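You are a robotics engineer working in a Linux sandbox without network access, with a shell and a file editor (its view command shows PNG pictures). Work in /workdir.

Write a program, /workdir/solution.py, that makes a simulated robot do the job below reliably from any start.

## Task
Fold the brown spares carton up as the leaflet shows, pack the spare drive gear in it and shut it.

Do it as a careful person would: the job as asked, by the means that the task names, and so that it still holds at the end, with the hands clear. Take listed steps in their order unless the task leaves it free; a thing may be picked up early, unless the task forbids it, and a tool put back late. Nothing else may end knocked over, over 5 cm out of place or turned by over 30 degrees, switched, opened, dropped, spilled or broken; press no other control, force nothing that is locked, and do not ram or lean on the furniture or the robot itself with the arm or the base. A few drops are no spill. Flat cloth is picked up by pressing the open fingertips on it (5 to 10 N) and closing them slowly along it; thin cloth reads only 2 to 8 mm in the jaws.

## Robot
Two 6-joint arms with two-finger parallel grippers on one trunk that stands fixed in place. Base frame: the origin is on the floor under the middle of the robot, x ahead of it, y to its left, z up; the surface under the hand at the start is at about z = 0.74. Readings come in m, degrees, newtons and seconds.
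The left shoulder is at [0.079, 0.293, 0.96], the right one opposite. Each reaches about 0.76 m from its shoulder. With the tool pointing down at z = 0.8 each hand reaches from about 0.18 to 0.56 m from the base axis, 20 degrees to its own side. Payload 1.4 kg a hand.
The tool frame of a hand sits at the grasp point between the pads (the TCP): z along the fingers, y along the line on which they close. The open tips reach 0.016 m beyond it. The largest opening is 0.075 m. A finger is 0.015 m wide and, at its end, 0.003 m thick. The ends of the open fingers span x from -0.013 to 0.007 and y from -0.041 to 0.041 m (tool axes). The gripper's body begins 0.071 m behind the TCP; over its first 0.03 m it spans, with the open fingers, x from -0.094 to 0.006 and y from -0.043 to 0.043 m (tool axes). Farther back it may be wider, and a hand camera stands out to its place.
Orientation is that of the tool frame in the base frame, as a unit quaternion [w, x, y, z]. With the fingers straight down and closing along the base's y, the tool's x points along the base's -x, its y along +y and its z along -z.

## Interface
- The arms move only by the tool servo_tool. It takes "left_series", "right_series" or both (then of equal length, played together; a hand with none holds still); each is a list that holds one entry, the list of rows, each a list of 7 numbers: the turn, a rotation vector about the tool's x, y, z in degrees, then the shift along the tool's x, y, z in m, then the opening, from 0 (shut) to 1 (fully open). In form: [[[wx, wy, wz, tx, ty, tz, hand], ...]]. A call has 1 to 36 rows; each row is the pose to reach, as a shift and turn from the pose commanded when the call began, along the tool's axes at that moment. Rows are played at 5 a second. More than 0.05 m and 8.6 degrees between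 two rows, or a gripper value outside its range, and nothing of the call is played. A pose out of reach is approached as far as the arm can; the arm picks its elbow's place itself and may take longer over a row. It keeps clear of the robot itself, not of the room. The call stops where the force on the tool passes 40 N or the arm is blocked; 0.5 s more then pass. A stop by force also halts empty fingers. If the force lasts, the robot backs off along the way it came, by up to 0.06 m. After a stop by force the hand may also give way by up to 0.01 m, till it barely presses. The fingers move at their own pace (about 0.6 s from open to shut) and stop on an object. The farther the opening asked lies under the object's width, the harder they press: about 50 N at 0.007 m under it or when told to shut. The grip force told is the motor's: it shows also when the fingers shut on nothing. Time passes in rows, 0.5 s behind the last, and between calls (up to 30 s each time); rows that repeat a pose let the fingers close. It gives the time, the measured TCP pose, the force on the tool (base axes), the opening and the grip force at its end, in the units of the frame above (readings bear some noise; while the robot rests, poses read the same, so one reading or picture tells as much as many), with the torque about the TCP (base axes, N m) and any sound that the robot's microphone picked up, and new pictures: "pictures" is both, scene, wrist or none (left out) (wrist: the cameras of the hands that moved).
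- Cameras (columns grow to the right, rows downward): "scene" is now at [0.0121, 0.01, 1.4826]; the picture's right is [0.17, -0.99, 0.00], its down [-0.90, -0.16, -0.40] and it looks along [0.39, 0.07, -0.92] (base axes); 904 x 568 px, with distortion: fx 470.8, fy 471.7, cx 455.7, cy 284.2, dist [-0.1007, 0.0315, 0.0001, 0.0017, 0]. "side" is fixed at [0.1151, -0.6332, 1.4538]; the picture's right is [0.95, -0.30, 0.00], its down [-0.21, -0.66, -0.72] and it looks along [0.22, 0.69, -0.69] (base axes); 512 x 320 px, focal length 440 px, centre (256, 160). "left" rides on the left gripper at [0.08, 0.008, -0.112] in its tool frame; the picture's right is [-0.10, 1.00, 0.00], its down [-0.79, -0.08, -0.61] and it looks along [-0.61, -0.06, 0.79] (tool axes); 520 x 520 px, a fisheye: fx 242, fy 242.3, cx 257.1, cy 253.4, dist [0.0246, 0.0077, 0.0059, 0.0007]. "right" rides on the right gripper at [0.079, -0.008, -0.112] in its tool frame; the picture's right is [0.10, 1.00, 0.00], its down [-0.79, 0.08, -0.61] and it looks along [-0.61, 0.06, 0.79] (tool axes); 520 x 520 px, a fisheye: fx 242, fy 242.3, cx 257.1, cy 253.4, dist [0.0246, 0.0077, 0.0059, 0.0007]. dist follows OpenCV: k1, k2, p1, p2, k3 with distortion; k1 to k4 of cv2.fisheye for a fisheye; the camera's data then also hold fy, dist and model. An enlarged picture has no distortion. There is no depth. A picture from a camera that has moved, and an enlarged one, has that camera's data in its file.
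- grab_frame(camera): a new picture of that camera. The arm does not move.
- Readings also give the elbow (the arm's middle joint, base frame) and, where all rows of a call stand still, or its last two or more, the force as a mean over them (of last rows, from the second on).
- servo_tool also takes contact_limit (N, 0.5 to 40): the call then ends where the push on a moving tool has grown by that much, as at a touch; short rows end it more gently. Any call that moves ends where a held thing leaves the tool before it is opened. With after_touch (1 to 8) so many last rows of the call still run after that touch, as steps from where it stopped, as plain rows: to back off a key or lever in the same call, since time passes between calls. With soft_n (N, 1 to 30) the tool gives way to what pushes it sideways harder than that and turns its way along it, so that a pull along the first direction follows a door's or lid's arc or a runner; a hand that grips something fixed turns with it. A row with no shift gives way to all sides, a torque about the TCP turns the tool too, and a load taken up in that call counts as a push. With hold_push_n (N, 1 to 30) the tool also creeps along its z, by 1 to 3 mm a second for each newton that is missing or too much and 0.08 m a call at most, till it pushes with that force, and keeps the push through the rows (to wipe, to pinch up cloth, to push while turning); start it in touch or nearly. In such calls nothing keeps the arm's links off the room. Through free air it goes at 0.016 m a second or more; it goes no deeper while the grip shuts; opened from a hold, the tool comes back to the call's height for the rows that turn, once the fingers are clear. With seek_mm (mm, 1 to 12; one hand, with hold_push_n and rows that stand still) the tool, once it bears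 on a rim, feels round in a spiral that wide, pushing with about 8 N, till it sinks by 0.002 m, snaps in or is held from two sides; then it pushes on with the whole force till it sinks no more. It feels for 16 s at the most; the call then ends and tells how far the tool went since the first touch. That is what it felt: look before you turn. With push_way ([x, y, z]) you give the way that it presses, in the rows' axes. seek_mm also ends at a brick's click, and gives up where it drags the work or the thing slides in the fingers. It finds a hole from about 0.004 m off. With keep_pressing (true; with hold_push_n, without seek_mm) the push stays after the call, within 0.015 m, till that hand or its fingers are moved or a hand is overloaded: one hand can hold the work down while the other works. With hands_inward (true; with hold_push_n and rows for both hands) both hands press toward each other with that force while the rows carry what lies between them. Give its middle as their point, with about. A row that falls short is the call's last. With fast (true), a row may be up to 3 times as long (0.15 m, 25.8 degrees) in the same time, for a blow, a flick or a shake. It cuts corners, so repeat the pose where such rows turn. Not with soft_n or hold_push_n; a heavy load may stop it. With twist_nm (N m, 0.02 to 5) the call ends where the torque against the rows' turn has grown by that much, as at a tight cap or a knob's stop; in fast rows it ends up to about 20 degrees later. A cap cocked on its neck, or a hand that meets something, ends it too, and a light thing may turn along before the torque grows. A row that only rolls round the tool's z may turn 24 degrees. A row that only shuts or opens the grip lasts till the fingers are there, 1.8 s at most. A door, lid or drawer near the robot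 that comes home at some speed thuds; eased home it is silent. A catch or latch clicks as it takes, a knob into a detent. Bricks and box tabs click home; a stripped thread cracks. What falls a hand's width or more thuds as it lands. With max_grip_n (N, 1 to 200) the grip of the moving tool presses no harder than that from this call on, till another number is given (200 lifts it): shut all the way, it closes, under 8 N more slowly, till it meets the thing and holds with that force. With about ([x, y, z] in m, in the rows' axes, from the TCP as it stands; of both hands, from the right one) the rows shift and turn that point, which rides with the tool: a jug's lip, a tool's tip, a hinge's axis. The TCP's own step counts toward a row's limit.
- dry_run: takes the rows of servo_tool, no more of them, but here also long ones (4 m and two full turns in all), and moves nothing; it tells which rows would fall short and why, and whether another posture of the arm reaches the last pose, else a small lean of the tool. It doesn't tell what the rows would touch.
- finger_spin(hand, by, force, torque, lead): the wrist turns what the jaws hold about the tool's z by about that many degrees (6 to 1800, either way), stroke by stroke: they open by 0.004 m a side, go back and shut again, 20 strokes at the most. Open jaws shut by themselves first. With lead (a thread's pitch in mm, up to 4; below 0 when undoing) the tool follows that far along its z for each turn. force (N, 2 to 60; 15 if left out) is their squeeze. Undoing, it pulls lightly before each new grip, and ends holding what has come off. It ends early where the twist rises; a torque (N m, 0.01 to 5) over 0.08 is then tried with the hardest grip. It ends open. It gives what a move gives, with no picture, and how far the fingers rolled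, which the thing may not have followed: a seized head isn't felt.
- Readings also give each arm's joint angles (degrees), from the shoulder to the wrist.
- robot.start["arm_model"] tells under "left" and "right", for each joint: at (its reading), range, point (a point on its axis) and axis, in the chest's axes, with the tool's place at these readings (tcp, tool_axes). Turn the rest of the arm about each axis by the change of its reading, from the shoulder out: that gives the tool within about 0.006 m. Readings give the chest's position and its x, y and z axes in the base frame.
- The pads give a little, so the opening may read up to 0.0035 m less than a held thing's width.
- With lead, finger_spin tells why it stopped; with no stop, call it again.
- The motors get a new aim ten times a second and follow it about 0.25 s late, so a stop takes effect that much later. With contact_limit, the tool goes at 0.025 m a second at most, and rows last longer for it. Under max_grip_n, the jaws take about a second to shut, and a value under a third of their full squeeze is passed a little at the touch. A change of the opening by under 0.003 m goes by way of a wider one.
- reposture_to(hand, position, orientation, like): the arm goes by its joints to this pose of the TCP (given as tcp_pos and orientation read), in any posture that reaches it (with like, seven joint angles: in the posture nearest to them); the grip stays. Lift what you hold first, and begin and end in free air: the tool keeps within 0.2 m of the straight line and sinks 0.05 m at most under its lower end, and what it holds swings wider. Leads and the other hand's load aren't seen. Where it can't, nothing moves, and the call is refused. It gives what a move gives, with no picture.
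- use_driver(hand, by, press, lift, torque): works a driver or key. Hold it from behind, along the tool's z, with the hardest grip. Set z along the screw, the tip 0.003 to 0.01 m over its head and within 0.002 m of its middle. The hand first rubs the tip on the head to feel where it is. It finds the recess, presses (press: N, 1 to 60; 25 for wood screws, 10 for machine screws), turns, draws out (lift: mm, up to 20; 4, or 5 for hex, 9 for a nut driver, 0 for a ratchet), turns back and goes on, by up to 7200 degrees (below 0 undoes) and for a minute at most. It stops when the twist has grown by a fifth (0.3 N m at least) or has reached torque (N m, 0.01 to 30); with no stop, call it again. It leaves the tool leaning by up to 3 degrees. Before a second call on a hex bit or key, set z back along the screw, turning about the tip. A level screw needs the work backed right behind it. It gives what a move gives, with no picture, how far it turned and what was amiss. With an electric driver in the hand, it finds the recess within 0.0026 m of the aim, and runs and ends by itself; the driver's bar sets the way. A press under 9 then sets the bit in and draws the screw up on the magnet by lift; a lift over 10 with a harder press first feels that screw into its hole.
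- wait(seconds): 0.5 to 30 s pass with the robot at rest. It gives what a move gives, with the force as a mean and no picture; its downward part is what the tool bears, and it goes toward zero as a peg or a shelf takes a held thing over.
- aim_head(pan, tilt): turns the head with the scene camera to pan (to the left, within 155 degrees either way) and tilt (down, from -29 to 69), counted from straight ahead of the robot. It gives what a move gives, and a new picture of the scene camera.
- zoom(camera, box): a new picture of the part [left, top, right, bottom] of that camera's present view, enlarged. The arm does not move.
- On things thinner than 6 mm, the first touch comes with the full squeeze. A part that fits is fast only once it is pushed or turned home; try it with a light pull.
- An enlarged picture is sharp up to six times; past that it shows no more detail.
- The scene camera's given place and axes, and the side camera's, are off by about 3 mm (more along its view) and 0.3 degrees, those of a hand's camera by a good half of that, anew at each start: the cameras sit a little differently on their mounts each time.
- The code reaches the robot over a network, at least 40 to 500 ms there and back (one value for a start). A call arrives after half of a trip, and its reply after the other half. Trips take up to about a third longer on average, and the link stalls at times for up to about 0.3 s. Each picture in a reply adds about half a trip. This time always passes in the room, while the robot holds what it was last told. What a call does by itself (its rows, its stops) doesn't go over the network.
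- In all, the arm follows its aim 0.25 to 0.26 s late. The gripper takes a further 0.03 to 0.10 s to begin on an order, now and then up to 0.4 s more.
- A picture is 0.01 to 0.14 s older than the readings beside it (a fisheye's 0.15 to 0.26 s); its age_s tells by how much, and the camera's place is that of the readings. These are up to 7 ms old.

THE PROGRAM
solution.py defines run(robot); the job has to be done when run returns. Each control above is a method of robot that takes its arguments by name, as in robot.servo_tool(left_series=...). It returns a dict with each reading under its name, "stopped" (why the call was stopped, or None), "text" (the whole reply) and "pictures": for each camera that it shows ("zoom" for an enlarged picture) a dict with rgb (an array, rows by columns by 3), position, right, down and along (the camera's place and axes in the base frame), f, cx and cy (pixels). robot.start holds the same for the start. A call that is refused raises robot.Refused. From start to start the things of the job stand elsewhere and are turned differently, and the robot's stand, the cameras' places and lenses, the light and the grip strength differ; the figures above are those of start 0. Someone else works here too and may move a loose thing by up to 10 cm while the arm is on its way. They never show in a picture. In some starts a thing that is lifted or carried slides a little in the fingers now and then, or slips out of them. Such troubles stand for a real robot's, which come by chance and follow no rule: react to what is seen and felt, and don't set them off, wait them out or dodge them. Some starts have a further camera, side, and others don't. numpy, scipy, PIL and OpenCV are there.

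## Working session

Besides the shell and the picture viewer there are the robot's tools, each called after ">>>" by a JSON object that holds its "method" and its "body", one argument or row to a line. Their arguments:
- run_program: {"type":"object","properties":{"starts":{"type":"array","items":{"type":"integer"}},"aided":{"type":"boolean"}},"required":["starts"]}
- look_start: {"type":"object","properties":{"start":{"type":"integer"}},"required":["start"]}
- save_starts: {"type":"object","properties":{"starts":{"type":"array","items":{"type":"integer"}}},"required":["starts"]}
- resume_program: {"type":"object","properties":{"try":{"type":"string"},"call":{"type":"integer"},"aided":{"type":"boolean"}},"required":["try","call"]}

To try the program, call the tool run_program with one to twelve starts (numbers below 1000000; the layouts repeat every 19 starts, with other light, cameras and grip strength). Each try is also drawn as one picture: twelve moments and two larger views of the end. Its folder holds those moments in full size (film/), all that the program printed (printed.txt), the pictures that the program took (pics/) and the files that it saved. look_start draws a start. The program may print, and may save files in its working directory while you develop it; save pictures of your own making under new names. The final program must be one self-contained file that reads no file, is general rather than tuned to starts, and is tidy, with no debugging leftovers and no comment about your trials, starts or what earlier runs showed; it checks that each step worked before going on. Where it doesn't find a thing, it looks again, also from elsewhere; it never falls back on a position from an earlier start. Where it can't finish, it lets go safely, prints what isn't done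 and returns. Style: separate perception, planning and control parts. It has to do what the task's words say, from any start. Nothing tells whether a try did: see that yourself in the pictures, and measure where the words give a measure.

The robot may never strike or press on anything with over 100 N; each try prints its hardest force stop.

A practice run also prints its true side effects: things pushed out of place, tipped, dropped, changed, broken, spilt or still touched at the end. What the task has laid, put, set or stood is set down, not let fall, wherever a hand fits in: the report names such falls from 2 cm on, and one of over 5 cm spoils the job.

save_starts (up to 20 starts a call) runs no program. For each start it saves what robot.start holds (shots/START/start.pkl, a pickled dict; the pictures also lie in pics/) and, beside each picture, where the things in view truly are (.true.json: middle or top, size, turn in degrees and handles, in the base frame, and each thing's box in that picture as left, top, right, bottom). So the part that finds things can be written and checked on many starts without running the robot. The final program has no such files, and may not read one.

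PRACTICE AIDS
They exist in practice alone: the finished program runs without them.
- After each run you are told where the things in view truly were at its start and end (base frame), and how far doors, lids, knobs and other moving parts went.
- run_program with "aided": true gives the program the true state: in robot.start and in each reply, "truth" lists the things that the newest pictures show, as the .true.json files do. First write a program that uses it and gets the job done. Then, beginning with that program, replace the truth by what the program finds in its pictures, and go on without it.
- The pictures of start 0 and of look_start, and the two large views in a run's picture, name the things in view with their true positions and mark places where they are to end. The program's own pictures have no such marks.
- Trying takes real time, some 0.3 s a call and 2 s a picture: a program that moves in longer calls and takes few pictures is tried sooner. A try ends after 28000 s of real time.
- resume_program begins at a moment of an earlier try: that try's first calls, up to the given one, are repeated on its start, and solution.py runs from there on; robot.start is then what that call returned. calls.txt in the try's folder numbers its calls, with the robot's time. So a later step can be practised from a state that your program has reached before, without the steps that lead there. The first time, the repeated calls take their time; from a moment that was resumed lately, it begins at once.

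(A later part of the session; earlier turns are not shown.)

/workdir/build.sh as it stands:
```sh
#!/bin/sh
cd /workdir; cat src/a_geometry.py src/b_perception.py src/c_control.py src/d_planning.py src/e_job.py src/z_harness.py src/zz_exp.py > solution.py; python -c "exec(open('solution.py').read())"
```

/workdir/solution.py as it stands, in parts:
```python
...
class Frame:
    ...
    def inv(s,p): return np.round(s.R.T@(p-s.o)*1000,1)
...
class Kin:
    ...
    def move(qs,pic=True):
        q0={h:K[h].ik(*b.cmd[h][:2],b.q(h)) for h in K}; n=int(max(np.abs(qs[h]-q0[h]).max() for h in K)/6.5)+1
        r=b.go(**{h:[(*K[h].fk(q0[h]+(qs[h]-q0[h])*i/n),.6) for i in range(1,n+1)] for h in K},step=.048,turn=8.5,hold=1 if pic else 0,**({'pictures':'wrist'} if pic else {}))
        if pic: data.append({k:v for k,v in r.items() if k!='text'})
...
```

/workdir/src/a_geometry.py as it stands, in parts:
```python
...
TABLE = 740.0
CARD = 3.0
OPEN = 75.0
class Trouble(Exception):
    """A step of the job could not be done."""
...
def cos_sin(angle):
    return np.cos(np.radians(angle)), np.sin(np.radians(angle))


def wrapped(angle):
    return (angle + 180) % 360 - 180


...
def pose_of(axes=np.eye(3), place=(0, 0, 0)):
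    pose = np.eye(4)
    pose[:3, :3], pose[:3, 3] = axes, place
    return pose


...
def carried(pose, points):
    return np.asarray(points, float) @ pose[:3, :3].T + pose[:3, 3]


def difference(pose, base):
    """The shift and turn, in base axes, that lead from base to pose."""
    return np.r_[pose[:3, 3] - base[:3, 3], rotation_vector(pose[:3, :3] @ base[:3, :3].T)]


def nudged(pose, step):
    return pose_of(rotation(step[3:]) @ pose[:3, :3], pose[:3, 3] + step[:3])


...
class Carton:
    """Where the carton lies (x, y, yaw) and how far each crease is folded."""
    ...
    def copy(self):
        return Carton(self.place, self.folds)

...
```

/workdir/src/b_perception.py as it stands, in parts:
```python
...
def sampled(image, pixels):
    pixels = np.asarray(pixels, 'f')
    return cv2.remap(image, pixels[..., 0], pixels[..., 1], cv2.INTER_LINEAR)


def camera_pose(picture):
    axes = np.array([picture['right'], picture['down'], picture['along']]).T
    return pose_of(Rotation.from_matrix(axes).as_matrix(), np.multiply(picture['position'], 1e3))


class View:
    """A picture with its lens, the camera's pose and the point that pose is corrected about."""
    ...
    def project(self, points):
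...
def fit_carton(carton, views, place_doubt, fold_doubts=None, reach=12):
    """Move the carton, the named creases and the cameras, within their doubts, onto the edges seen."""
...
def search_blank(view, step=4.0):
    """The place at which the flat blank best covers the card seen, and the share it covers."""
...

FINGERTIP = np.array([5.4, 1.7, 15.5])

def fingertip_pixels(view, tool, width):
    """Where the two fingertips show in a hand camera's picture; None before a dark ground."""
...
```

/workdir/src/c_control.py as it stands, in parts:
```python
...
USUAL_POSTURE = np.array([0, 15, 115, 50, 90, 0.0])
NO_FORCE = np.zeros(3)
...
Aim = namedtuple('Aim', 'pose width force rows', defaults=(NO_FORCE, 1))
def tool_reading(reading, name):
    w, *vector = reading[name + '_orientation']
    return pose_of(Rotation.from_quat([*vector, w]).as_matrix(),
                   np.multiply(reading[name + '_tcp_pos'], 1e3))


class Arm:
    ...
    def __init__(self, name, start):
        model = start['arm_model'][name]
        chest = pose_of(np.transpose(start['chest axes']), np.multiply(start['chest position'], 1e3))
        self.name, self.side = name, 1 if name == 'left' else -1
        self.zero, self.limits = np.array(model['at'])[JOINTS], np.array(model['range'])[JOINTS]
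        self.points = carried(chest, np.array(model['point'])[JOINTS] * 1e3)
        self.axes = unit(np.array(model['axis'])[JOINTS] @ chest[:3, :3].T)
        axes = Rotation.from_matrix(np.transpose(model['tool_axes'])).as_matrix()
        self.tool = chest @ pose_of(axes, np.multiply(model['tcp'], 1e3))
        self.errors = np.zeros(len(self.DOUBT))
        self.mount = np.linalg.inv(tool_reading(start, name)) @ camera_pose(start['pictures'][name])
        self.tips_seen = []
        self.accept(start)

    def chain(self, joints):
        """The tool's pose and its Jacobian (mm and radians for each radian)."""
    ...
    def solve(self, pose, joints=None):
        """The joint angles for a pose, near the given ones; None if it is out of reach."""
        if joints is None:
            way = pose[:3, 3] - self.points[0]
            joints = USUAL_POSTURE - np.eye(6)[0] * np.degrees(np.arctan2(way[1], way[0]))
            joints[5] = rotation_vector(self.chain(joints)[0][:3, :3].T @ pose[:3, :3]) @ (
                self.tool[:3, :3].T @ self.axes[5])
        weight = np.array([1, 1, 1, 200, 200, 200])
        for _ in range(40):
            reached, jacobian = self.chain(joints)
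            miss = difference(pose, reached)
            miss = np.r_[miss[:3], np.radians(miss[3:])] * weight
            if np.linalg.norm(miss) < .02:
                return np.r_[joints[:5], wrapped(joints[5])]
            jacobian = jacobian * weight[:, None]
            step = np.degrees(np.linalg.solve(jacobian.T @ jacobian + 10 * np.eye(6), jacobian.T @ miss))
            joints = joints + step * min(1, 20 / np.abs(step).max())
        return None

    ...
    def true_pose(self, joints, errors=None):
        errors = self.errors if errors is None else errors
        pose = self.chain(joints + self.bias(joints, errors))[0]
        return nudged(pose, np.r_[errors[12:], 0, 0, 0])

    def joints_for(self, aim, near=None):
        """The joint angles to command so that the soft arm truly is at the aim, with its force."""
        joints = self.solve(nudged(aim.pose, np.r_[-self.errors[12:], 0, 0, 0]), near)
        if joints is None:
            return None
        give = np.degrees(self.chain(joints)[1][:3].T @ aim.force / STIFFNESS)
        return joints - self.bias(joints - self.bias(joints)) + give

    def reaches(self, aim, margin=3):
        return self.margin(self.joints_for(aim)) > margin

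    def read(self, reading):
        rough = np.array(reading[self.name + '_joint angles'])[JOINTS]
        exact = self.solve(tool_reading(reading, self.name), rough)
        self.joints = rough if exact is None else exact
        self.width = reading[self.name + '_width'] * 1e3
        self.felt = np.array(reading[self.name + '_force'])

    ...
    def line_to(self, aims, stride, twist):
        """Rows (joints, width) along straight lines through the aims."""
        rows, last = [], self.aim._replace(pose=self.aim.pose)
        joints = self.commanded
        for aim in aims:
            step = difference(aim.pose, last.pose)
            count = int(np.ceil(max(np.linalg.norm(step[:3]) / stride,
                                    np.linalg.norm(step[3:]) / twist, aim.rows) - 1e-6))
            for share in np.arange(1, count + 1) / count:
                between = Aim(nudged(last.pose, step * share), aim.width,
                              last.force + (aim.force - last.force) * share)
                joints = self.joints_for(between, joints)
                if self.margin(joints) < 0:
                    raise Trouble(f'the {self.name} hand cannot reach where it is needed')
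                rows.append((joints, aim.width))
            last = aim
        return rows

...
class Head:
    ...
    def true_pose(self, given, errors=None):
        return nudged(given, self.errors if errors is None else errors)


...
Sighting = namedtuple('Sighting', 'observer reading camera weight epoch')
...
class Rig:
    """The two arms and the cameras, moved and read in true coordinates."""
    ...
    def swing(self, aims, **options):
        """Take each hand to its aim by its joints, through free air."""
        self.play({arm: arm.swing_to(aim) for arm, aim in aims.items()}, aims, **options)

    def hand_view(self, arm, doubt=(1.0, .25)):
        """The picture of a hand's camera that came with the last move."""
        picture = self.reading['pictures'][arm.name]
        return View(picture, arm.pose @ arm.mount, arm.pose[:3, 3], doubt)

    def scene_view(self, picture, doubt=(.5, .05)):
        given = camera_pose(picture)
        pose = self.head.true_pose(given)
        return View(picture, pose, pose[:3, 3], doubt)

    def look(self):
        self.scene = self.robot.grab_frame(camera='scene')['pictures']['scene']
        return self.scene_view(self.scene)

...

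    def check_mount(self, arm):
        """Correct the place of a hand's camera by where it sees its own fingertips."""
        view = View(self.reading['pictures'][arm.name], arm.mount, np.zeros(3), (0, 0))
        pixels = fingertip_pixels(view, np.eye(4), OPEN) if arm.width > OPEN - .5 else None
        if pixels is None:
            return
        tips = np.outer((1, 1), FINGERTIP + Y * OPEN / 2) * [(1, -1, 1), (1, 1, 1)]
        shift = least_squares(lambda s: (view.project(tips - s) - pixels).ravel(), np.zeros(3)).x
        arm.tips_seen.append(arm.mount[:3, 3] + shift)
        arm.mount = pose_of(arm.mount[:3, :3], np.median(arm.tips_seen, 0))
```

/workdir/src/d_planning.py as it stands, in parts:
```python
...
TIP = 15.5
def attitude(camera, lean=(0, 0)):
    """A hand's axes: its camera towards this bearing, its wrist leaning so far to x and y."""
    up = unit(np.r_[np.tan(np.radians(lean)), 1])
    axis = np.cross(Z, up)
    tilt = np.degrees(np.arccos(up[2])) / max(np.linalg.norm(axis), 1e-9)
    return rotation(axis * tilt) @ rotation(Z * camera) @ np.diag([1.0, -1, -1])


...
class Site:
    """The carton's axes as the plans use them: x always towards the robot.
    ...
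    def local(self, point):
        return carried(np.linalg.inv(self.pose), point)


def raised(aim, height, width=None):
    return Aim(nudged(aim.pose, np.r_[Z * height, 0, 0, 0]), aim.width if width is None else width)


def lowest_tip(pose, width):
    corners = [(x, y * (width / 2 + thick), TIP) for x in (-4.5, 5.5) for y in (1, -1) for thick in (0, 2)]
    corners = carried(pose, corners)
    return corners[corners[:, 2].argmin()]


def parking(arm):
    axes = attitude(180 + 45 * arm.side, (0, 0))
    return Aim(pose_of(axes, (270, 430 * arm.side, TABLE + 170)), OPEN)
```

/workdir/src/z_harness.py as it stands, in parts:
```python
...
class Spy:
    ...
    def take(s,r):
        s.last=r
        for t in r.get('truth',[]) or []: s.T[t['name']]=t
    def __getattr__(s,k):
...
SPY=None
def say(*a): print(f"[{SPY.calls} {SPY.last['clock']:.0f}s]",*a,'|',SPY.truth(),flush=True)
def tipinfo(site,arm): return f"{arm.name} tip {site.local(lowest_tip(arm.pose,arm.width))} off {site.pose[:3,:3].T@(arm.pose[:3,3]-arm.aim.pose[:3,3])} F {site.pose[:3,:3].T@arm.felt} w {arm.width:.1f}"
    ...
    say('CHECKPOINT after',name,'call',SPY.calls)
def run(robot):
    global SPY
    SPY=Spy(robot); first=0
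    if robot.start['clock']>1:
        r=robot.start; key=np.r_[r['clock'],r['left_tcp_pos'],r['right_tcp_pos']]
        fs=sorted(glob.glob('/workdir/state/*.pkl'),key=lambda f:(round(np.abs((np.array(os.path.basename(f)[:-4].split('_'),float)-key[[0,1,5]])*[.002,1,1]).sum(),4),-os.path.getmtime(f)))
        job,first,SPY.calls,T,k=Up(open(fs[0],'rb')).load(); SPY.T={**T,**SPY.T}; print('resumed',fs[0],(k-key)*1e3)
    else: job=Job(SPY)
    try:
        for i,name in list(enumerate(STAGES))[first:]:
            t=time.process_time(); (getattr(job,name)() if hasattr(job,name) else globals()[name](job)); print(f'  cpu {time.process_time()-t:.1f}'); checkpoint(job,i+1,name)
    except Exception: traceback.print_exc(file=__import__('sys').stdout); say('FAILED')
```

```bash
cd /workdir; cat >> src/d_planning.py <<'EOF'
def towards_base(arm, point):
    way = arm.points[0] - point
    return np.degrees(np.arctan2(way[1], way[0]))


def reachable_aim(arm, tip, width, turn=0.0, least_lean=0.0, force=NO_FORCE):
    """The most upright hand that has its fingertips at tip, leaning to its base as needed."""
    bearing = towards_base(arm, tip)
    for lean in np.arange(least_lean, 46, 5):
        axes = attitude(bearing + turn, lean * np.array(cos_sin(bearing)))
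        corner = lowest_tip(pose_of(axes), 0) if width == 0 else axes @ (Z * TIP)
        aim = Aim(pose_of(axes, tip - corner), width, force)
        if arm.reaches(aim, 8) and arm.joints_for(aim)[2] > 40 and is_off_the_body(aim.pose):
            return aim
    return None


def is_off_the_body(pose):
    return carried(pose, [(0, 0, 0), (-44, 0, -170), (80, 0, -110)])[:, 0].min() > 195


def slide_plan(carton, goal, arms, force=6.0):
    """For each arm, the aims by which its fingertips slide the blank to the goal."""
    step = np.r_[goal[:2] - carton.place[:2], wrapped(goal[2] - carton.place[2])]
    poses = [Carton(carton.place + step * share).pose for share in np.linspace(0, 1, 5)]
    near = Site(carton).near
    options = {}
    for arm in arms:
        end = -arm.side * near
        spots = [(x, y, CARD) for x in (0, 45, -45)
                 for y in ((-150, -90, -30, 30) if end < 0 else (200, 145, 90, 30))]
        options[arm] = []
        for spot in spots:
            aims = [reachable_aim(arm, carried(pose, spot), 0, force=-Z * force) for pose in poses[::4]]
            if all(aims):
                options[arm].append((np.array(spot), sum(1 + aim.pose[2, 2] for aim in aims), aims))
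    pairs = [(a, b) for a in options[arms[0]] for b in options[arms[1]] if abs(a[0][1] - b[0][1]) > 200]
    if not pairs:
        return None
    best = min(pairs, key=lambda pair: sum(
        400 * lean + .3 * abs(spot[0]) + .2 * abs(abs(spot[1] - 25) - 140) for spot, lean, _ in pair))
    plan = {}
    for arm, (spot, _, (first, last)) in zip(arms, best):
        plan[arm] = []
        for share, pose in zip(np.linspace(0, 1, 5), poses):
            axes = nudged(first.pose, difference(last.pose, first.pose) * share)[:3, :3]
            tip = lowest_tip(pose_of(axes), 0)
            plan[arm].append(first._replace(pose=pose_of(axes, carried(pose, spot) - tip)))
    return plan


EOF
cat > src/e_job.py <<'EOF'
# =================================================================== the job

class Job:
    def __init__(self, robot):
        self.rig = Rig(robot)
        self.carton = None
        self.sightings, self.places = [], []

    @property
    def site(self):
        return Site(self.carton)

    @property
    def front(self):
        """The arm at the front wall's end of the carton."""
        return self.rig.left if self.site.near > 0 else self.rig.right

    @property
    def back(self):
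        """The arm at the lid's end of the carton."""
        return self.rig.right if self.site.near > 0 else self.rig.left

    def park(self):
        self.rig.swing({arm: parking(arm) for arm in self.rig.arms}, settle=1)

    def find_blank(self):
        view = self.rig.look()
        place, covered = search_blank(view)
        if covered < .5:
            raise Trouble('the flat carton is not to be seen')
        self.carton = Carton(place)
        fit_carton(self.carton, [view], (20, 20, 5), reach=8)

    def sight(self, observer, view, reading, reach):
        """Keep for the calibration where this picture shows its camera to be."""
        fit = fit_carton(self.carton.copy(), [view], (0, 0, 0), reach=reach)
        if sum(fit.found.values()) < 60:
            return
        spread = np.linalg.inv(fit.information[3:, 3:] + np.diag(view.doubt ** -2)) + np.diag(observer.SCATTER ** 2)
        camera = np.linalg.inv(self.carton.pose) @ view.pose
        weight = np.linalg.cholesky(np.linalg.inv(spread)).T
        self.sightings.append(Sighting(observer, reading, camera, weight, len(self.places) - 1))

    def calibrate(self, postures):
        """Look at the flat blank from these postures and learn the arms' errors from it."""
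        rig = self.rig
        known = bool(self.sightings)
        self.places.append(self.carton.place.copy())
        view = rig.scene_view(rig.scene, (6, .6))
        self.sight(rig.head, view, camera_pose(rig.scene), 5)
        for aims in postures:
            rig.swing(aims, settle=1, pictures='wrist')
            for arm in aims:
                rig.check_mount(arm)
                self.sight(arm, rig.hand_view(arm, (12, 5)), arm.joints, 12 if known else 30)
        self.places, misses = calibrate([*rig.arms, rig.head], self.sightings, self.places)
        self.carton.place = self.places[-1].copy()
        for arm in rig.arms:
            arm.aim = Aim(arm.true_pose(arm.commanded), arm.aim.width)
        print('calibration', np.abs(misses).max(1), [(a.errors[:6], a.errors[12:], a.mount[:3, 3], len(a.tips_seen)) for a in rig.arms], rig.head.errors, self.carton.place)

    def survey(self):
        self.park()
        self.rig.robot.aim_head(pan=0, tilt=66)
        self.find_blank()
        middle = carried(self.carton.pose, Y * 50)
        postures = []
        for turn, lean in ((70, 0), (-70, 15)):
            aims = {}
            for arm in self.rig.arms:
                for away in range(140, 400, 40):
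                    tip = np.array([np.clip(middle[0], 300, 350), middle[1] + arm.side * away, TABLE + 120])
                    aims[arm] = reachable_aim(arm, tip, OPEN, turn * arm.side, lean)
                    if aims[arm]:
                        break
            postures.append({arm: aim for arm, aim in aims.items() if aim})
        self.calibrate(postures)

    def slide(self, goal):
        rig = self.rig
        plan = slide_plan(self.carton, goal, rig.arms)
        rig.swing({arm: raised(aims[0], 50) for arm, aims in plan.items()})
        rig.move({arm: [raised(aims[0], 8), raised(aims[0], -2)._replace(force=aims[0].force, rows=3)] for arm, aims in plan.items()})
        for arm in plan: say(tipinfo(self.site, arm))
        sunk = {arm: arm.pose[2, 3] - aims[0].pose[2, 3] for arm, aims in plan.items()}
        rig.move({arm: [raised(aim, sunk[arm])._replace(force=aim.force) for aim in aims] for arm, aims in plan.items()}, stride=15, settle=2)
        for arm in plan: say(tipinfo(self.site, arm))
        rig.move({arm: [Aim(nudged(arm.pose, np.r_[Z * 3, 0, 0, 0]), 0), raised(arm.aim, 60)] for arm in plan})

    def arrange(self):
        goal = np.array([305, 0, 90 + 90 * self.site.near])
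        self.slide(goal)
        self.park()
        self.find_blank()
        site = self.site
        postures = []
        for x, y, camera, lean in ((-30, 120, 170, (-10, 10)), (0, 130, 90, (0, 0)), (30, 110, 0, (5, 20)), (-60, 100, 90, (-12, 25)), (20, 120, -40, (-15, 15))):
            postures.append({self.back: site.aim((x, y + 30, 90), attitude(camera - 15, lean), OPEN),
                             self.front: site.aim((x, -y, 90), attitude(15 - camera, np.multiply(lean, (1, -1))), OPEN)})
        self.calibrate(postures)


EOF
cat > src/zz_exp.py <<'EOF'
STAGES=['survey','arrange']
EOF
./build.sh; cat > dev/off.py <<'EOF'
import pickle,sys
exec(open('/workdir/solution.py').read())
class Fake:
    Refused=Exception
    def __init__(s,n): s.start=pickle.load(open(f'/workdir/shots/{n}/start.pkl','rb'))
def true_carton(n):
    import json
    t=[t for t in json.load(open(glob.glob(f'/workdir/shots/{n}/pics/*scene*.true.json')[0]))['things'] if t['name']=='brown spares carton'][0]
    return Carton([t['centre'][0]*1e3,t['centre'][1]*1e3,t['yaw']])
EOF
cat > dev/t2.py <<'EOF'
exec(open('/workdir/dev/off.py').read())
for n in range(19):
    job=Job(Fake(n)); job.carton=C=true_carton(n); t=time.time(); plan=slide_plan(C,np.array([305,0,90+90*job.site.near]),job.rig.arms)
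    print(n,plan and [(job.site.local(a[0].pose[:3,3]).round(),np.degrees(np.arccos(-a[0].pose[2,2])).round(),np.degrees(np.arccos(-a[-1].pose[2,2])).round()) for a in plan.values()],round(time.time()-t,1))
job.carton=Carton([305,0,180]); site=job.site
for x, y, camera, lean in ((-30, 120, 170, (-10, 10)), (0, 130, 90, (0, 0)), (30, 110, 0, (5, 20)), (-60, 100, 90, (-12, 25)), (20, 120, -40, (-15, 15))):
    print(job.back.joints_for(site.aim((x, y + 30, 90), attitude(camera - 15, lean), OPEN)),job.front.joints_for(site.aim((x, -y, 90), attitude(15 - camera, np.multiply(lean, (1, -1))), OPEN)))
print([a.joints_for(parking(a)) for a in job.rig.arms])
EOF
python dev/t2.py
```

```text
0 [(array([-44., -94.,  18.]), np.float64(0.0), np.float64(0.0)), (array([  4., 145.,  18.]), np.float64(0.0), np.float64(0.0))] 0.5
1 [(array([  4., -92.,  18.]), np.float64(0.0), np.float64(0.0)), (array([  4., 147.,  18.]), np.float64(0.0), np.float64(0.0))] 0.5
2 [(array([  -3., -150.,   19.]), np.float64(10.0), np.float64(0.0)), (array([  4., 145.,  18.]), np.float64(0.0), np.float64(0.0))] 0.7
3 [(array([ 46., -88.,  19.]), np.float64(20.0), np.float64(0.0)), (array([  4., 147.,  18.]), np.float64(0.0), np.float64(0.0))] 1.1
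4 [(array([  4., -93.,  18.]), np.float64(0.0), np.float64(0.0)), (array([-41., 147.,  18.]), np.float64(0.0), np.float64(0.0))] 0.5
5 [(array([  2., -94.,  18.]), np.float64(0.0), np.float64(0.0)), (array([  4., 144.,  18.]), np.float64(0.0), np.float64(0.0))] 0.6
6 [(array([  1., -94.,  18.]), np.float64(0.0), np.float64(0.0)), (array([  4., 144.,  18.]), np.float64(0.0), np.float64(0.0))] 0.4
7 [(array([  2., -94.,  18.]), np.float64(0.0), np.float64(0.0)), (array([  4., 144.,  18.]), np.float64(0.0), np.float64(0.0))] 0.5
8 [(array([  2., -94.,  18.]), np.float64(0.0), np.float64(0.0)), (array([  4., 145.,  18.]), np.float64(0.0), np.float64(0.0))] 0.3
9 [(array([  2., -94.,  18.]), np.float64(0.0), np.float64(0.0)), (array([  4., 145.,  18.]), np.float64(0.0), np.float64(0.0))] 0.3
10 [(array([  2., -94.,  18.]), np.float64(0.0), np.float64(0.0)), (array([  4., 145.,  18.]), np.float64(0.0), np.float64(0.0))] 0.4
11 [(array([  2., -94.,  18.]), np.float64(0.0), np.float64(0.0)), (array([  4., 144.,  18.]), np.float64(0.0), np.float64(0.0))] 0.4
12 [(array([  4., -92.,  18.]), np.float64(0.0), np.float64(0.0)), (array([  4., 147.,  18.]), np.float64(0.0), np.float64(0.0))] 0.4
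13 [(array([  3., -93.,  18.]), np.float64(0.0), np.float64(0.0)), (array([  4., 146.,  18.]), np.float64(0.0), np.float64(0.0))] 0.3
14 [(array([  0., -94.,  18.]), np.float64(0.0), np.float64(0.0)), (array([  4., 143.,  18.]), np.float64(0.0), np.float64(0.0))] 0.3
15 None 0.7
16 [(array([  0., 204.,  18.]), np.float64(0.0), np.float64(0.0)), (array([  4., -88.,  18.]), np.float64(0.0), np.float64(0.0))] 0.6
17 [(array([  3., -94.,  18.]), np.float64(0.0), np.float64(0.0)), (array([  4., 145.,  18.]), np.float64(0.0), np.float64(0.0))] 0.3
18 [(array([   4., -150.,   18.]), np.float64(0.0), np.float64(0.0)), (array([-43.,  94.,  18.]), np.float64(0.0), np.float64(0.0))] 0.5
[  27.9   13.8  119.7   50.7   76.6 -127.6] [  32.8   16.5  116.1   50.4   76.3 -122.6]
[ 35.5  16.9 117.   46.1  90.  -39.5] [ 39.7  20.5 112.1  47.4  90.  -35.3]
[ 19.7   4.5 136.   27.9  72.9  36.4] [ 25.7   6.5 133.9  26.3  74.2  42.5]
[ 21.4  30.2  98.2  53.2  62.9 -54. ] [ 25.5  32.   95.2  52.2  62.9 -49.4]
[ 14.2  20.2 119.8  51.   72.3  67.5] [ 19.6  21.3 118.   49.9  71.3  73.1]
[array([-33.8,   6.1, 114.3,  59.6,  90. ,  11.2]), array([-33.8,   6.1, 114.3,  59.6,  90. ,  11.2])]
```

```bash
cd /workdir; python - <<'EOF'
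s=open('src/c_control.py').read()
s=s.replace("joints = USUAL_POSTURE - np.eye(6)[0] * np.degrees(np.arctan2(way[1], way[0]))","joints = np.r_[self.axes[0, 2] * np.degrees(np.arctan2(way[1], way[0])), USUAL_POSTURE[1:]]")
open('src/c_control.py','w').write(s)
s=open('src/e_job.py').read()
s=s.replace("(-30, 120, 170, (-10, 10))","(-30, 120, 145, (-10, 10))")
open('src/e_job.py','w').write(s)
EOF
./build.sh
```

```text
(no output)
```

>>> {"method": "run_program", "body": {
  "starts": [13,8],
  "aided": true
}}

```text
start 13: the program ran to its end; ended at 55 s after 19 calls; force stops 0; side effects: none; picture: runs/017_start13/film.png
truly, at the start (base frame, m): brown spares carton middle [0.319, -0.048, 0.741], turned -177.0 degrees; spare drive gear middle [0.301, 0.349, 0.759], turned 88.0 degrees; brown spares carton inside top [0.319, -0.05, 0.743], turned -177.0 degrees; brown spares carton right side middle [0.215, -0.054, 0.741], turned to -0.0 degrees (shut 90.0, open 0.0); brown spares carton back wall middle [0.323, -0.137, 0.741], turned to -0.0 degrees (shut 90.0, open 0.0); brown spares carton right back ear middle [0.22, -0.141, 0.741], turned to 0.0 degrees (shut 90.0, open 0.0); brown spares carton front wall middle [0.314, 0.041, 0.741], turned to -0.0 degrees (shut 90.0, open 0.0); brown spares carton right front ear middle [0.211, 0.034, 0.741], turned to -0.0 degrees (shut 90.0, open 0.0); brown spares carton wall top middle [0.313, 0.072, 0.741], turned to -0.0 degrees (shut 90.0, open 0.0); brown spares carton inner wall middle [0.311, 0.102, 0.741], turned to -0.0 degrees (shut 90.0, open 0.0); brown spares carton left side middle [0.423, -0.043, 0.741], turned to -0.0 degrees (shut 90.0, open 0.0); brown spares carton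 lid middle [0.328, -0.221, 0.741], turned to -0.0 degrees (shut 90.0, open 0.0); brown spares carton left back ear middle [0.427, -0.13, 0.741], turned to 0.0 degrees (shut 90.0, open 0.0); brown spares carton right lid wing middle [0.236, -0.229, 0.741], turned to 0.0 degrees (shut 90.0, open 0.0); brown spares carton left front ear middle [0.418, 0.045, 0.741], turned to -0.0 degrees (shut 90.0, open 0.0); brown spares carton left lid wing middle [0.42, -0.219, 0.741], turned to 0.0 degrees (shut 90.0, open 0.0)
truly, at the end (base frame, m): brown spares carton middle [0.317, -0.038, 0.742], turned -178.0 degrees; spare drive gear middle [0.301, 0.349, 0.759], turned 88.0 degrees; brown spares carton inside top [0.317, -0.04, 0.743], turned -178.0 degrees; brown spares carton lid middle [0.322, -0.212, 0.741], turned to 0.2 degrees (shut 90.0, open 0.0); brown spares carton wall top middle [0.313, 0.082, 0.742], turned to 0.5 degrees (shut 90.0, open 0.0); brown spares carton front wall middle [0.314, 0.051, 0.742], turned to 0.1 degrees (shut 90.0, open 0.0); brown spares carton inner wall middle [0.312, 0.112, 0.742], turned to -0.0 degrees (shut 90.0, open 0.0); brown spares carton back wall middle [0.319, -0.128, 0.742], turned to -0.3 degrees (shut 90.0, open 0.0); brown spares carton right lid wing middle [0.23, -0.217, 0.742], turned to 0.3 degrees (shut 90.0, open 0.0); brown spares carton right front ear middle [0.21, 0.046, 0.742], turned to 0.2 degrees (shut 90.0, open 0.0); brown spares carton lid flap middle [0.324, -0.291, 0.742], turned to 0.0 degrees (shut 90.0, open 0.0); brown spares carton right back ear middle [0.215, -0.129, 0.742], turned to 0.0 degrees (shut 90.0, open 0.0); brown spares carton left lid wing middle [0.414, -0.212, 0.742], turned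 to 0.3 degrees (shut 90.0, open 0.0); brown spares carton left front ear middle [0.418, 0.052, 0.742], turned to 0.2 degrees (shut 90.0, open 0.0); brown spares carton left back ear middle [0.423, -0.123, 0.742], turned to -0.0 degrees (shut 90.0, open 0.0); brown spares carton right side middle [0.213, -0.041, 0.742], turned to 0.0 degrees (shut 90.0, open 0.0)
truly, parts that move: brown spares carton right side turns from 90 (shut) to 0 (open) degrees: -0 at the start, -0 to -0 on the way, 0 at the end; brown spares carton back wall turns from 90 (shut) to 0 (open) degrees: -0 at the start, -0.3 to -0 on the way, -0.3 at the end; brown spares carton right back ear turns from 90 (shut) to 0 (open) degrees: 0 at the start, 0 to 0 on the way, 0 at the end; brown spares carton front wall turns from 90 (shut) to 0 (open) degrees: -0 at the start, -0.1 to 0.1 on the way, 0.1 at the end; brown spares carton right front ear turns from 90 (shut) to 0 (open) degrees: -0 at the start, -0 to 0.2 on the way, 0.2 at the end; brown spares carton wall top turns from 90 (shut) to 0 (open) degrees: -0 at the start, -0 to 0.5 on the way, 0.5 at the end; brown spares carton inner wall turns from 90 (shut) to 0 (open) degrees: -0 at the start, -0 to -0 on the way, -0 at the end; brown spares carton left side turns from 90 (shut) to 0 (open) degrees: -0 at the start, -0 to -0 on the way, 0 at the end
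calibration [4.7 2.8 7.5 3.  2.2] [(array([ 0.1,  1.1, -0.5,  3.8,  2.1, -0.3]), array([ 0.5, -0.4,  0.2]), array([  77.9,    8.9, -109.6]), 1), (array([ 0.2, -1.3,  0.2,  3.3, -0.3, -1.8]), array([-0.1,  0.2,  0.3]), array([  74.7,   -4.1, -107.1]), 1)] [-2.5  1.  -1.6  0.1  0.1  0.1] [309.3 -46.4 182.7]
  cpu 1.2
[6 17s] CHECKPOINT after survey call 6 | [319. -48. 741.] -177.0 t0 
[8 22s] left tip [  4.6 -91.5   0.6] off [ 3.  -2.6 -0.3] F [ 0.2 -0.3 19. ] w 0.0 | [319. -48. 741.] -177.0 t0 
[8 22s] right tip [  7.  145.3   5.1] off [5.9 2.  4.2] F [-2.1 -0.8 31.1] w 0.0 | [319. -48. 741.] -177.0 t0 
[9 24s] left tip [  10.4 -118.8   -0.4] off [ 6.  24.2 -0.7] F [ 1.   7.6 17.7] w 0.0 | [317. -38. 742.] -178.0 t0 
[9 24s] right tip [  8.9 128.9   9.2] off [-1.  30.1  4.3] F [-3.7  6.4 22.1] w 0.0 | [317. -38. 742.] -178.0 t0 
calibration [3.4 1.7 1.4 1.6 1.3 3.1 1.2 0.6 0.8 1.5 2.  1.2 1.9 1.7 1.7 2. ] [(array([ 0.6,  1.3, -1. ,  3.9,  2.4,  0.1]), array([ 1., -1.,  0.]), array([  77.9,    8.9, -109.5]), 4), (array([ 0.3, -0.1,  0.5,  1.3, -0.2, -2.1]), array([-0.3,  1. ,  0.1]), array([  79.4,   -6.4, -112.8]), 6)] [-4.9 -0.6 -3.4  0.  -0.1  0.4] [307.  -38.3 181.7]
  cpu 2.5
[19 55s] CHECKPOINT after arrange call 19 | [317. -38. 742.] -178.0 t0

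start 8: the program crashed; ended at 28 s after 12 calls; force stops 0; side effects: none; picture: runs/017_start8/film.png
truly, at the start (base frame, m): brown spares carton middle [0.36, -0.005, 0.741], turned -156.0 degrees; spare drive gear middle [0.487, 0.202, 0.759], turned -17.0 degrees; brown spares carton inside top [0.361, -0.007, 0.743], turned -156.0 degrees; brown spares carton right back ear middle [0.3, -0.127, 0.741], turned to 0.0 degrees (shut 90.0, open 0.0); brown spares carton back wall middle [0.396, -0.087, 0.741], turned to -0.0 degrees (shut 90.0, open 0.0); brown spares carton right side middle [0.265, -0.047, 0.741], turned to -0.0 degrees (shut 90.0, open 0.0); brown spares carton right lid wing middle [0.346, -0.203, 0.741], turned to 0.0 degrees (shut 90.0, open 0.0); brown spares carton lid middle [0.43, -0.164, 0.741], turned to -0.0 degrees (shut 90.0, open 0.0); brown spares carton right front ear middle [0.23, 0.034, 0.741], turned to -0.0 degrees (shut 90.0, open 0.0); brown spares carton front wall middle [0.324, 0.077, 0.741], turned to -0.0 degrees (shut 90.0, open 0.0); brown spares carton left back ear middle [0.491, -0.044, 0.741], turned to 0.0 degrees (shut 90.0, open 0.0); brown spares carton left side middle [0.456, 0.037, 0.741], turned to -0.0 degrees (shut 90.0, open 0.0); brown spares carton wall top middle [0.312, 0.105, 0.741], turned to -0.0 degrees (shut 90.0, open 0.0); brown spares carton left lid wing middle [0.515, -0.13, 0.741], turned to 0.0 degrees (shut 90.0, open 0.0); brown spares carton lid flap middle [0.461, -0.236, 0.741], turned to -0.0 degrees (shut 90.0, open 0.0); brown spares carton inner wall middle [0.3, 0.133, 0.741], turned to -0.0 degrees (shut 90.0, open 0.0)
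truly, at the end (base frame, m): brown spares carton middle [0.338, -0.003, 0.742], turned -164.0 degrees; spare drive gear middle [0.487, 0.202, 0.759], turned -17.0 degrees; brown spares carton inside top [0.338, -0.005, 0.743], turned -164.0 degrees; brown spares carton lid flap middle [0.409, -0.245, 0.742], turned to 0.8 degrees (shut 90.0, open 0.0); brown spares carton right lid wing middle [0.299, -0.198, 0.742], turned to 0.4 degrees (shut 90.0, open 0.0); brown spares carton lid middle [0.386, -0.169, 0.741], turned to 0.0 degrees (shut 90.0, open 0.0); brown spares carton inner wall middle [0.295, 0.142, 0.742], turned to -0.0 degrees (shut 90.0, open 0.0); brown spares carton right back ear middle [0.263, -0.116, 0.742], turned to 0.0 degrees (shut 90.0, open 0.0); brown spares carton wall top middle [0.304, 0.112, 0.742], turned to 0.7 degrees (shut 90.0, open 0.0); brown spares carton left lid wing middle [0.475, -0.146, 0.742], turned to 0.4 degrees (shut 90.0, open 0.0); brown spares carton back wall middle [0.363, -0.089, 0.741], turned to 0.0 degrees (shut 90.0, open 0.0); brown spares carton left front ear middle [0.413, 0.11, 0.742], turned to 0.1 degrees (shut 90.0, open 0.0); brown spares carton front wall middle [0.312, 0.083, 0.742], turned to -0.0 degrees (shut 90.0, open 0.0); brown spares carton right front ear middle [0.213, 0.052, 0.742], turned to 0.1 degrees (shut 90.0, open 0.0); brown spares carton right side middle [0.238, -0.032, 0.742], turned to 0.1 degrees (shut 90.0, open 0.0); brown spares carton left back ear middle [0.462, -0.058, 0.742], turned to 0.0 degrees (shut 90.0, open 0.0)
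truly, parts that move: brown spares carton right back ear turns from 90 (shut) to 0 (open) degrees: 0 at the start, 0 to 0 on the way, 0 at the end; brown spares carton back wall turns from 90 (shut) to 0 (open) degrees: -0 at the start, -0.2 to -0 on the way, 0 at the end; brown spares carton right side turns from 90 (shut) to 0 (open) degrees: -0 at the start, -0 to 0.1 on the way, 0.1 at the end; brown spares carton right lid wing turns from 90 (shut) to 0 (open) degrees: 0 at the start, 0 to 0.4 on the way, 0.4 at the end; brown spares carton lid turns from 90 (shut) to 0 (open) degrees: -0 at the start, -0 to 0.1 on the way, 0 at the end; brown spares carton right front ear turns from 90 (shut) to 0 (open) degrees: -0 at the start, -0 to 0.1 on the way, 0.1 at the end; brown spares carton front wall turns from 90 (shut) to 0 (open) degrees: -0 at the start, -0.1 to -0 on the way, -0 at the end; brown spares carton left back ear turns from 90 (shut) to 0 (open) degrees: 0 at the start, 0 to 0 on the way, 0 at the end
most recent call last):
  File "solution.py", line 945, in run
    t=time.process_time(); (getattr(job,name)() if hasattr(job,name) else globals()[name](job)); print(f'  cpu {time.process_time()-t:.1f}'); checkpoint(job,i+1,name)
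                            ~~~~~~~~~~~~~~~~~^^
  File "solution.py", line 893, in arrange
    self.calibrate(postures)
    ~~~~~~~~~~~~~~^^^^^^^^^^
  File "solution.py", line 845, in calibrate
    rig.swing(aims, settle=1, pictures='wrist')
    ~~~~~~~~~^^^^^^^^^^^^^^^^^^^^^^^^^^^^^^^^^^
  File "solution.py", line 646, in swing
    self.play({arm: arm.swing_to(aim) for arm, aim in aims.items()}, aims, **options)
                    ~~~~~~~~~~~~^^^^^
  File "solution.py", line 532, in swing_to
    raise Trouble(f'the {self.name} hand cannot reach where it is needed')
<run_path>.Trouble: the right hand cannot reach where it is needed
Traceback (most recent call last):
  File "solution.py", line 945, in run
    t=time.process_time(); (getattr(job,name)() if hasattr(job,name) else globals()[name](job)); print(f'  cpu {time.process_time()-t:.1f}'); checkpoint(job,i+1,name)
                            ~~~~~~~~~~~~~~~~~^^
  File "solution.py", line 893, in arrange
    self.calibrate(postures)
    ~~~~~~~~~~~~~~^^^^^^^^^^
  File "solution.py", line 845, in calibrate
    rig.swing(aims, settle=1, pictures='wrist')
    ~~~~~~~~~^^^^^^^^^^^^^^^^^^^^^^^^^^^^^^^^^^
  File "solution.py", line 646, in swing
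    self.play({arm: arm.swing_to(aim) for arm, aim in aims.items()}, aims, **options)
                    ~~~~~~~~~~~~^^^^^
  File "solution.py", line 532, in swing_to
    raise Trouble(f'the {self.name} hand cannot reach where it is needed')
<run_path>.Trouble: the right hand cannot reach where it is needed

During handling of the above exception, another exception occurred:

Traceback (most recent call last):
  File "solution.py", line 946, in run
    except Exception: traceback.print_exc(file=__import__('sys').stdout); say('FAILED')
                                                                          ~~~^^^^^^^^^^
  File "solution.py", line 920, in say
    def say(*a): print(f"[{SPY.calls} {SPY.last['clock']:.0f}s]",*a,'|',SPY.truth(),flush=True)
                                       ~~~~~~~~^^^^^^^^^
KeyError: 'clock'
```

```bash
cd /workdir; cat > dev/t3.py <<'EOF'
exec(open('/workdir/dev/off.py').read())
import json
def load(f):
    c=json.load(open(f[:-4]+'.json')); c={k:(np.array(v) if isinstance(v,list) else v) for k,v in c.items()}; c['rgb']=cv2.imread(f)[...,::-1]; return c
print(open('runs/017_start13/pics/003_right.json').read() if os.path.exists('runs/017_start13/pics/003_right.json') else os.listdir('runs/017_start13/pics'))
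job=Job(Fake(13)); rows=[]
for arm in job.rig.arms:
    row=[]
    for f in sorted(glob.glob(f'runs/017_start13/pics/*{arm.name}.png')):
        c=load(f); v=View(c,arm.mount,np.zeros(3),(0,0)); px=fingertip_pixels(v,np.eye(4),75); col=[]
        g=v.project(np.array([(FINGERTIP+Y*37.5)*(1,k,1) for k in(-1,1)])); print(f[-14:],None if px is None else (px-g).ravel())
        for k in(0,1):
            M=np.array([[6,0,90-6*g[k,0]],[0,6,70-6*g[k,1]]]); im=cv2.warpAffine(c['rgb'][...,::-1],M,(180,180),flags=cv2.INTER_CUBIC)
            if px is not None: cv2.circle(im,tuple((M@np.r_[px[k],1]).astype(int)),2,(0,0,255),-1)
            col.append(im)
        row.append(np.vstack(col))
    rows.append(np.hstack(row))
cv2.imwrite('pics/m.png',np.vstack(rows))
EOF
python dev/t3.py
```

```text
['015_scene.json', '004_right.png', '005_right.png', '004_right.json', '000_scene.png', '000_left.json', '018_right.png', '000_left.png', '002_scene.png', '022_right.png', '005_right.json', '019_right.png', '000_scene.json', '020_left.png', '023_right.png', '004_left.json', '004_left.png', '018_left.png', '003_scene.json', '003_scene.png', '000_right.png', '023_left.json', '018_right.json', '015_scene.png', '020_left.json', '023_left.png', '020_right.json', '018_left.json', '022_left.json', '019_right.json', '019_left.json', '023_right.json', '019_left.png', '002_scene.json', '005_left.json', '000_side.json', '022_left.png', '005_left.png', '022_right.json', '020_right.png', '000_right.json', '000_side.png']
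s/000_left.png None
s/004_left.png None
s/005_left.png [-3.8  1.  -1.1  0.5]
s/018_left.png None
s/019_left.png None
s/020_left.png [-3.7  1.2 -1.   0.5]
s/022_left.png [-3.8  1.  -1.1  0.5]
s/023_left.png None
/000_right.png [-2.7  2.2 -3.   1.8]
/004_right.png [-8.7 -2.5 -3.2  1.8]
/005_right.png None
/018_right.png [-2.5  2.  -3.1  1.5]
/019_right.png [-2.6  2.  -3.1  1.8]
/020_right.png [-2.5  2.  -3.1  1.8]
/022_right.png [-3.3  2.  -3.1  1.8]
/023_right.png [-2.6  2.  -3.2  1.5]
```

View /workdir/pics/m.png

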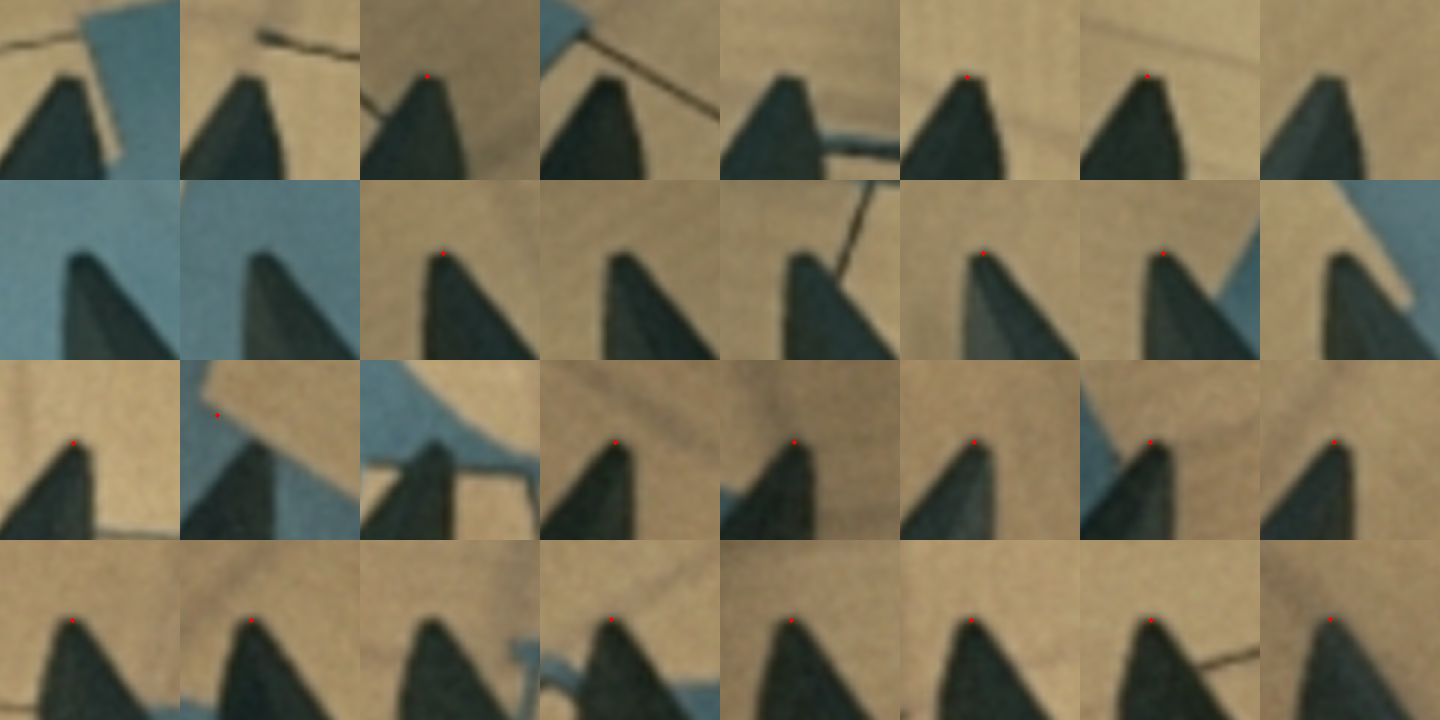

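```bash
cd /workdir; python - <<'EOF'
s=open('src/b_perception.py').read()
i=s.index('FINGERTIP =')
s=s[:i]+'''FINGERTIPS = np.array([(5.4, -39.2, 15.5), (5.4, 39.2, 15.5)])


def camera_shift(view, green):
    """How far a hand's camera sits from its drawn place, by where it sees the open fingertips.

    The view has the camera's drawn pose in the tool's axes; green is the brightest
    that each pixel has been, so that only the fingers are dark in it.
    """
    fine = np.arange(-10, 10, .25)
    pixels = view.project(FINGERTIPS)
    for pixel in pixels:
        patch = sampled(green, pixel + np.stack(np.meshgrid(fine, fine), -1))
        finger, ground = np.percentile(patch[-8:], 15), np.median(patch[:16])
        dark = patch < (finger + ground) / 2
        top = np.argmax(dark.sum(1) >= 6)
        if ground < 1.3 * finger or not 8 < top < 68:
            return np.zeros(3)
        pixel += fine[np.nonzero(dark[top:top + 8])[1]].mean(), fine[top]
    return least_squares(lambda shift: (view.project(FINGERTIPS - shift) - pixels).ravel(), np.zeros(3)).x


'''
open('src/b_perception.py','w').write(s)
s=open('src/c_control.py').read()
i=s.index('    def check_mount')
s=s[:i]+'''    def check_mount(self, arm):
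        """Correct the place of a hand's camera with a picture taken with the fingers open."""
        picture = self.reading['pictures'][arm.name]
        arm.brightest = np.maximum(arm.brightest, picture['rgb'][..., 1])
        shift = camera_shift(View(picture, arm.drawn_mount, None, (0, 0)), arm.brightest.astype('f'))
        arm.mount = nudged(arm.drawn_mount, np.r_[shift, 0, 0, 0])


'''
s=s.replace("""        self.mount = np.linalg.inv(tool_reading(start, name)) @ camera_pose(start['pictures'][name])
        self.tips_seen = []
""","""        self.mount = np.linalg.inv(tool_reading(start, name)) @ camera_pose(start['pictures'][name])
        self.drawn_mount, self.brightest = self.mount, start['pictures'][name]['rgb'][..., 1]
""")
s=s.replace("rows, last = [], self.aim._replace(pose=self.aim.pose)\n        joints = self.commanded","rows, last, joints = [], self.aim, self.commanded")
open('src/c_control.py','w').write(s)
s=open('src/e_job.py').read()
s=s.replace(", len(a.tips_seen))",")")
open('src/e_job.py','w').write(s)
s=open('src/z_harness.py').read()
s=s.replace("        s.last=r\n","        if 'clock' in r: s.last=r\n")
s=s.replace("def run(robot):","""LOG=[]
_play=Rig.play
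def play(self,rows,aims,**kw):
    try: _play(self,rows,aims,**kw)
    finally:
        for a in self.arms: LOG.append((a.name,a in rows,a.commanded,a.joints,np.degrees(0)+a.chain(a.joints)[1],a.felt,np.array(self.reading[a.name+'_ft_torque'])))
Rig.play=play
def run(robot):""")
s=s.replace("say('FAILED')","say('FAILED')\n    pickle.dump(LOG,open('log.pkl','wb'))")
open('src/z_harness.py','w').write(s)
EOF
cat > src/zz_exp.py <<'EOF'
def dry(job,arm,aims):
    back=np.linalg.inv(arm.chain(arm.commanded)[0]); rows=[]
    for a in aims:
        s=difference(back@arm.chain(arm.joints_for(a))[0],np.eye(4)); rows.append([*map(float,s[3:]),*map(float,s[:3]/1e3),a.width/75])
    t=SPY.dry_run(**{arm.name+'_series':[rows]})['text']
    return 'ok' if 'every row' in t else t[t.find('short'):][:110]
def exp(job):
    rig=job.rig; site=job.site; L,R=rig.left,rig.right
    rig.swing({L:parking(L),R:site.aim((0,40,30),attitude(60,(0,15)),0)})
    A=attitude(60,(0,15))
    for d in [(0,0,8),(0,0,4),(0,0,2),(0,0,0),(0,0,-2),(0,0,-4),(0,0,-7),(10,0,-7),(20,0,-7),(-10,0,-7),(-20,0,-7),(0,0,-7),(0,10,-7),(0,20,-7),(0,-10,-7),(0,-20,-7),(0,0,-7),(0,0,-3),(0,0,0),(0,0,3),(0,0,20)]:
        rig.move({R:[site.aim(np.add((0,40,0),d),A,0)]},settle=1); print(d,tipinfo(site,R))
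    rig.swing({R:parking(R)})
    S=Site(Carton([330,0,180]))
    for ly in(0,-20):
      for lx in(0,10):
        aims=[S.aim((x,-30,0),attitude(-90,(lx,ly)),75,X) for x in range(110,190,10)]
        rig.swing({L:raised(aims[0],60)})
        print(lx,ly,dry(job,L,aims))
STAGES=['survey','arrange','exp']
EOF
./build.sh
```

```text
(no output)
```

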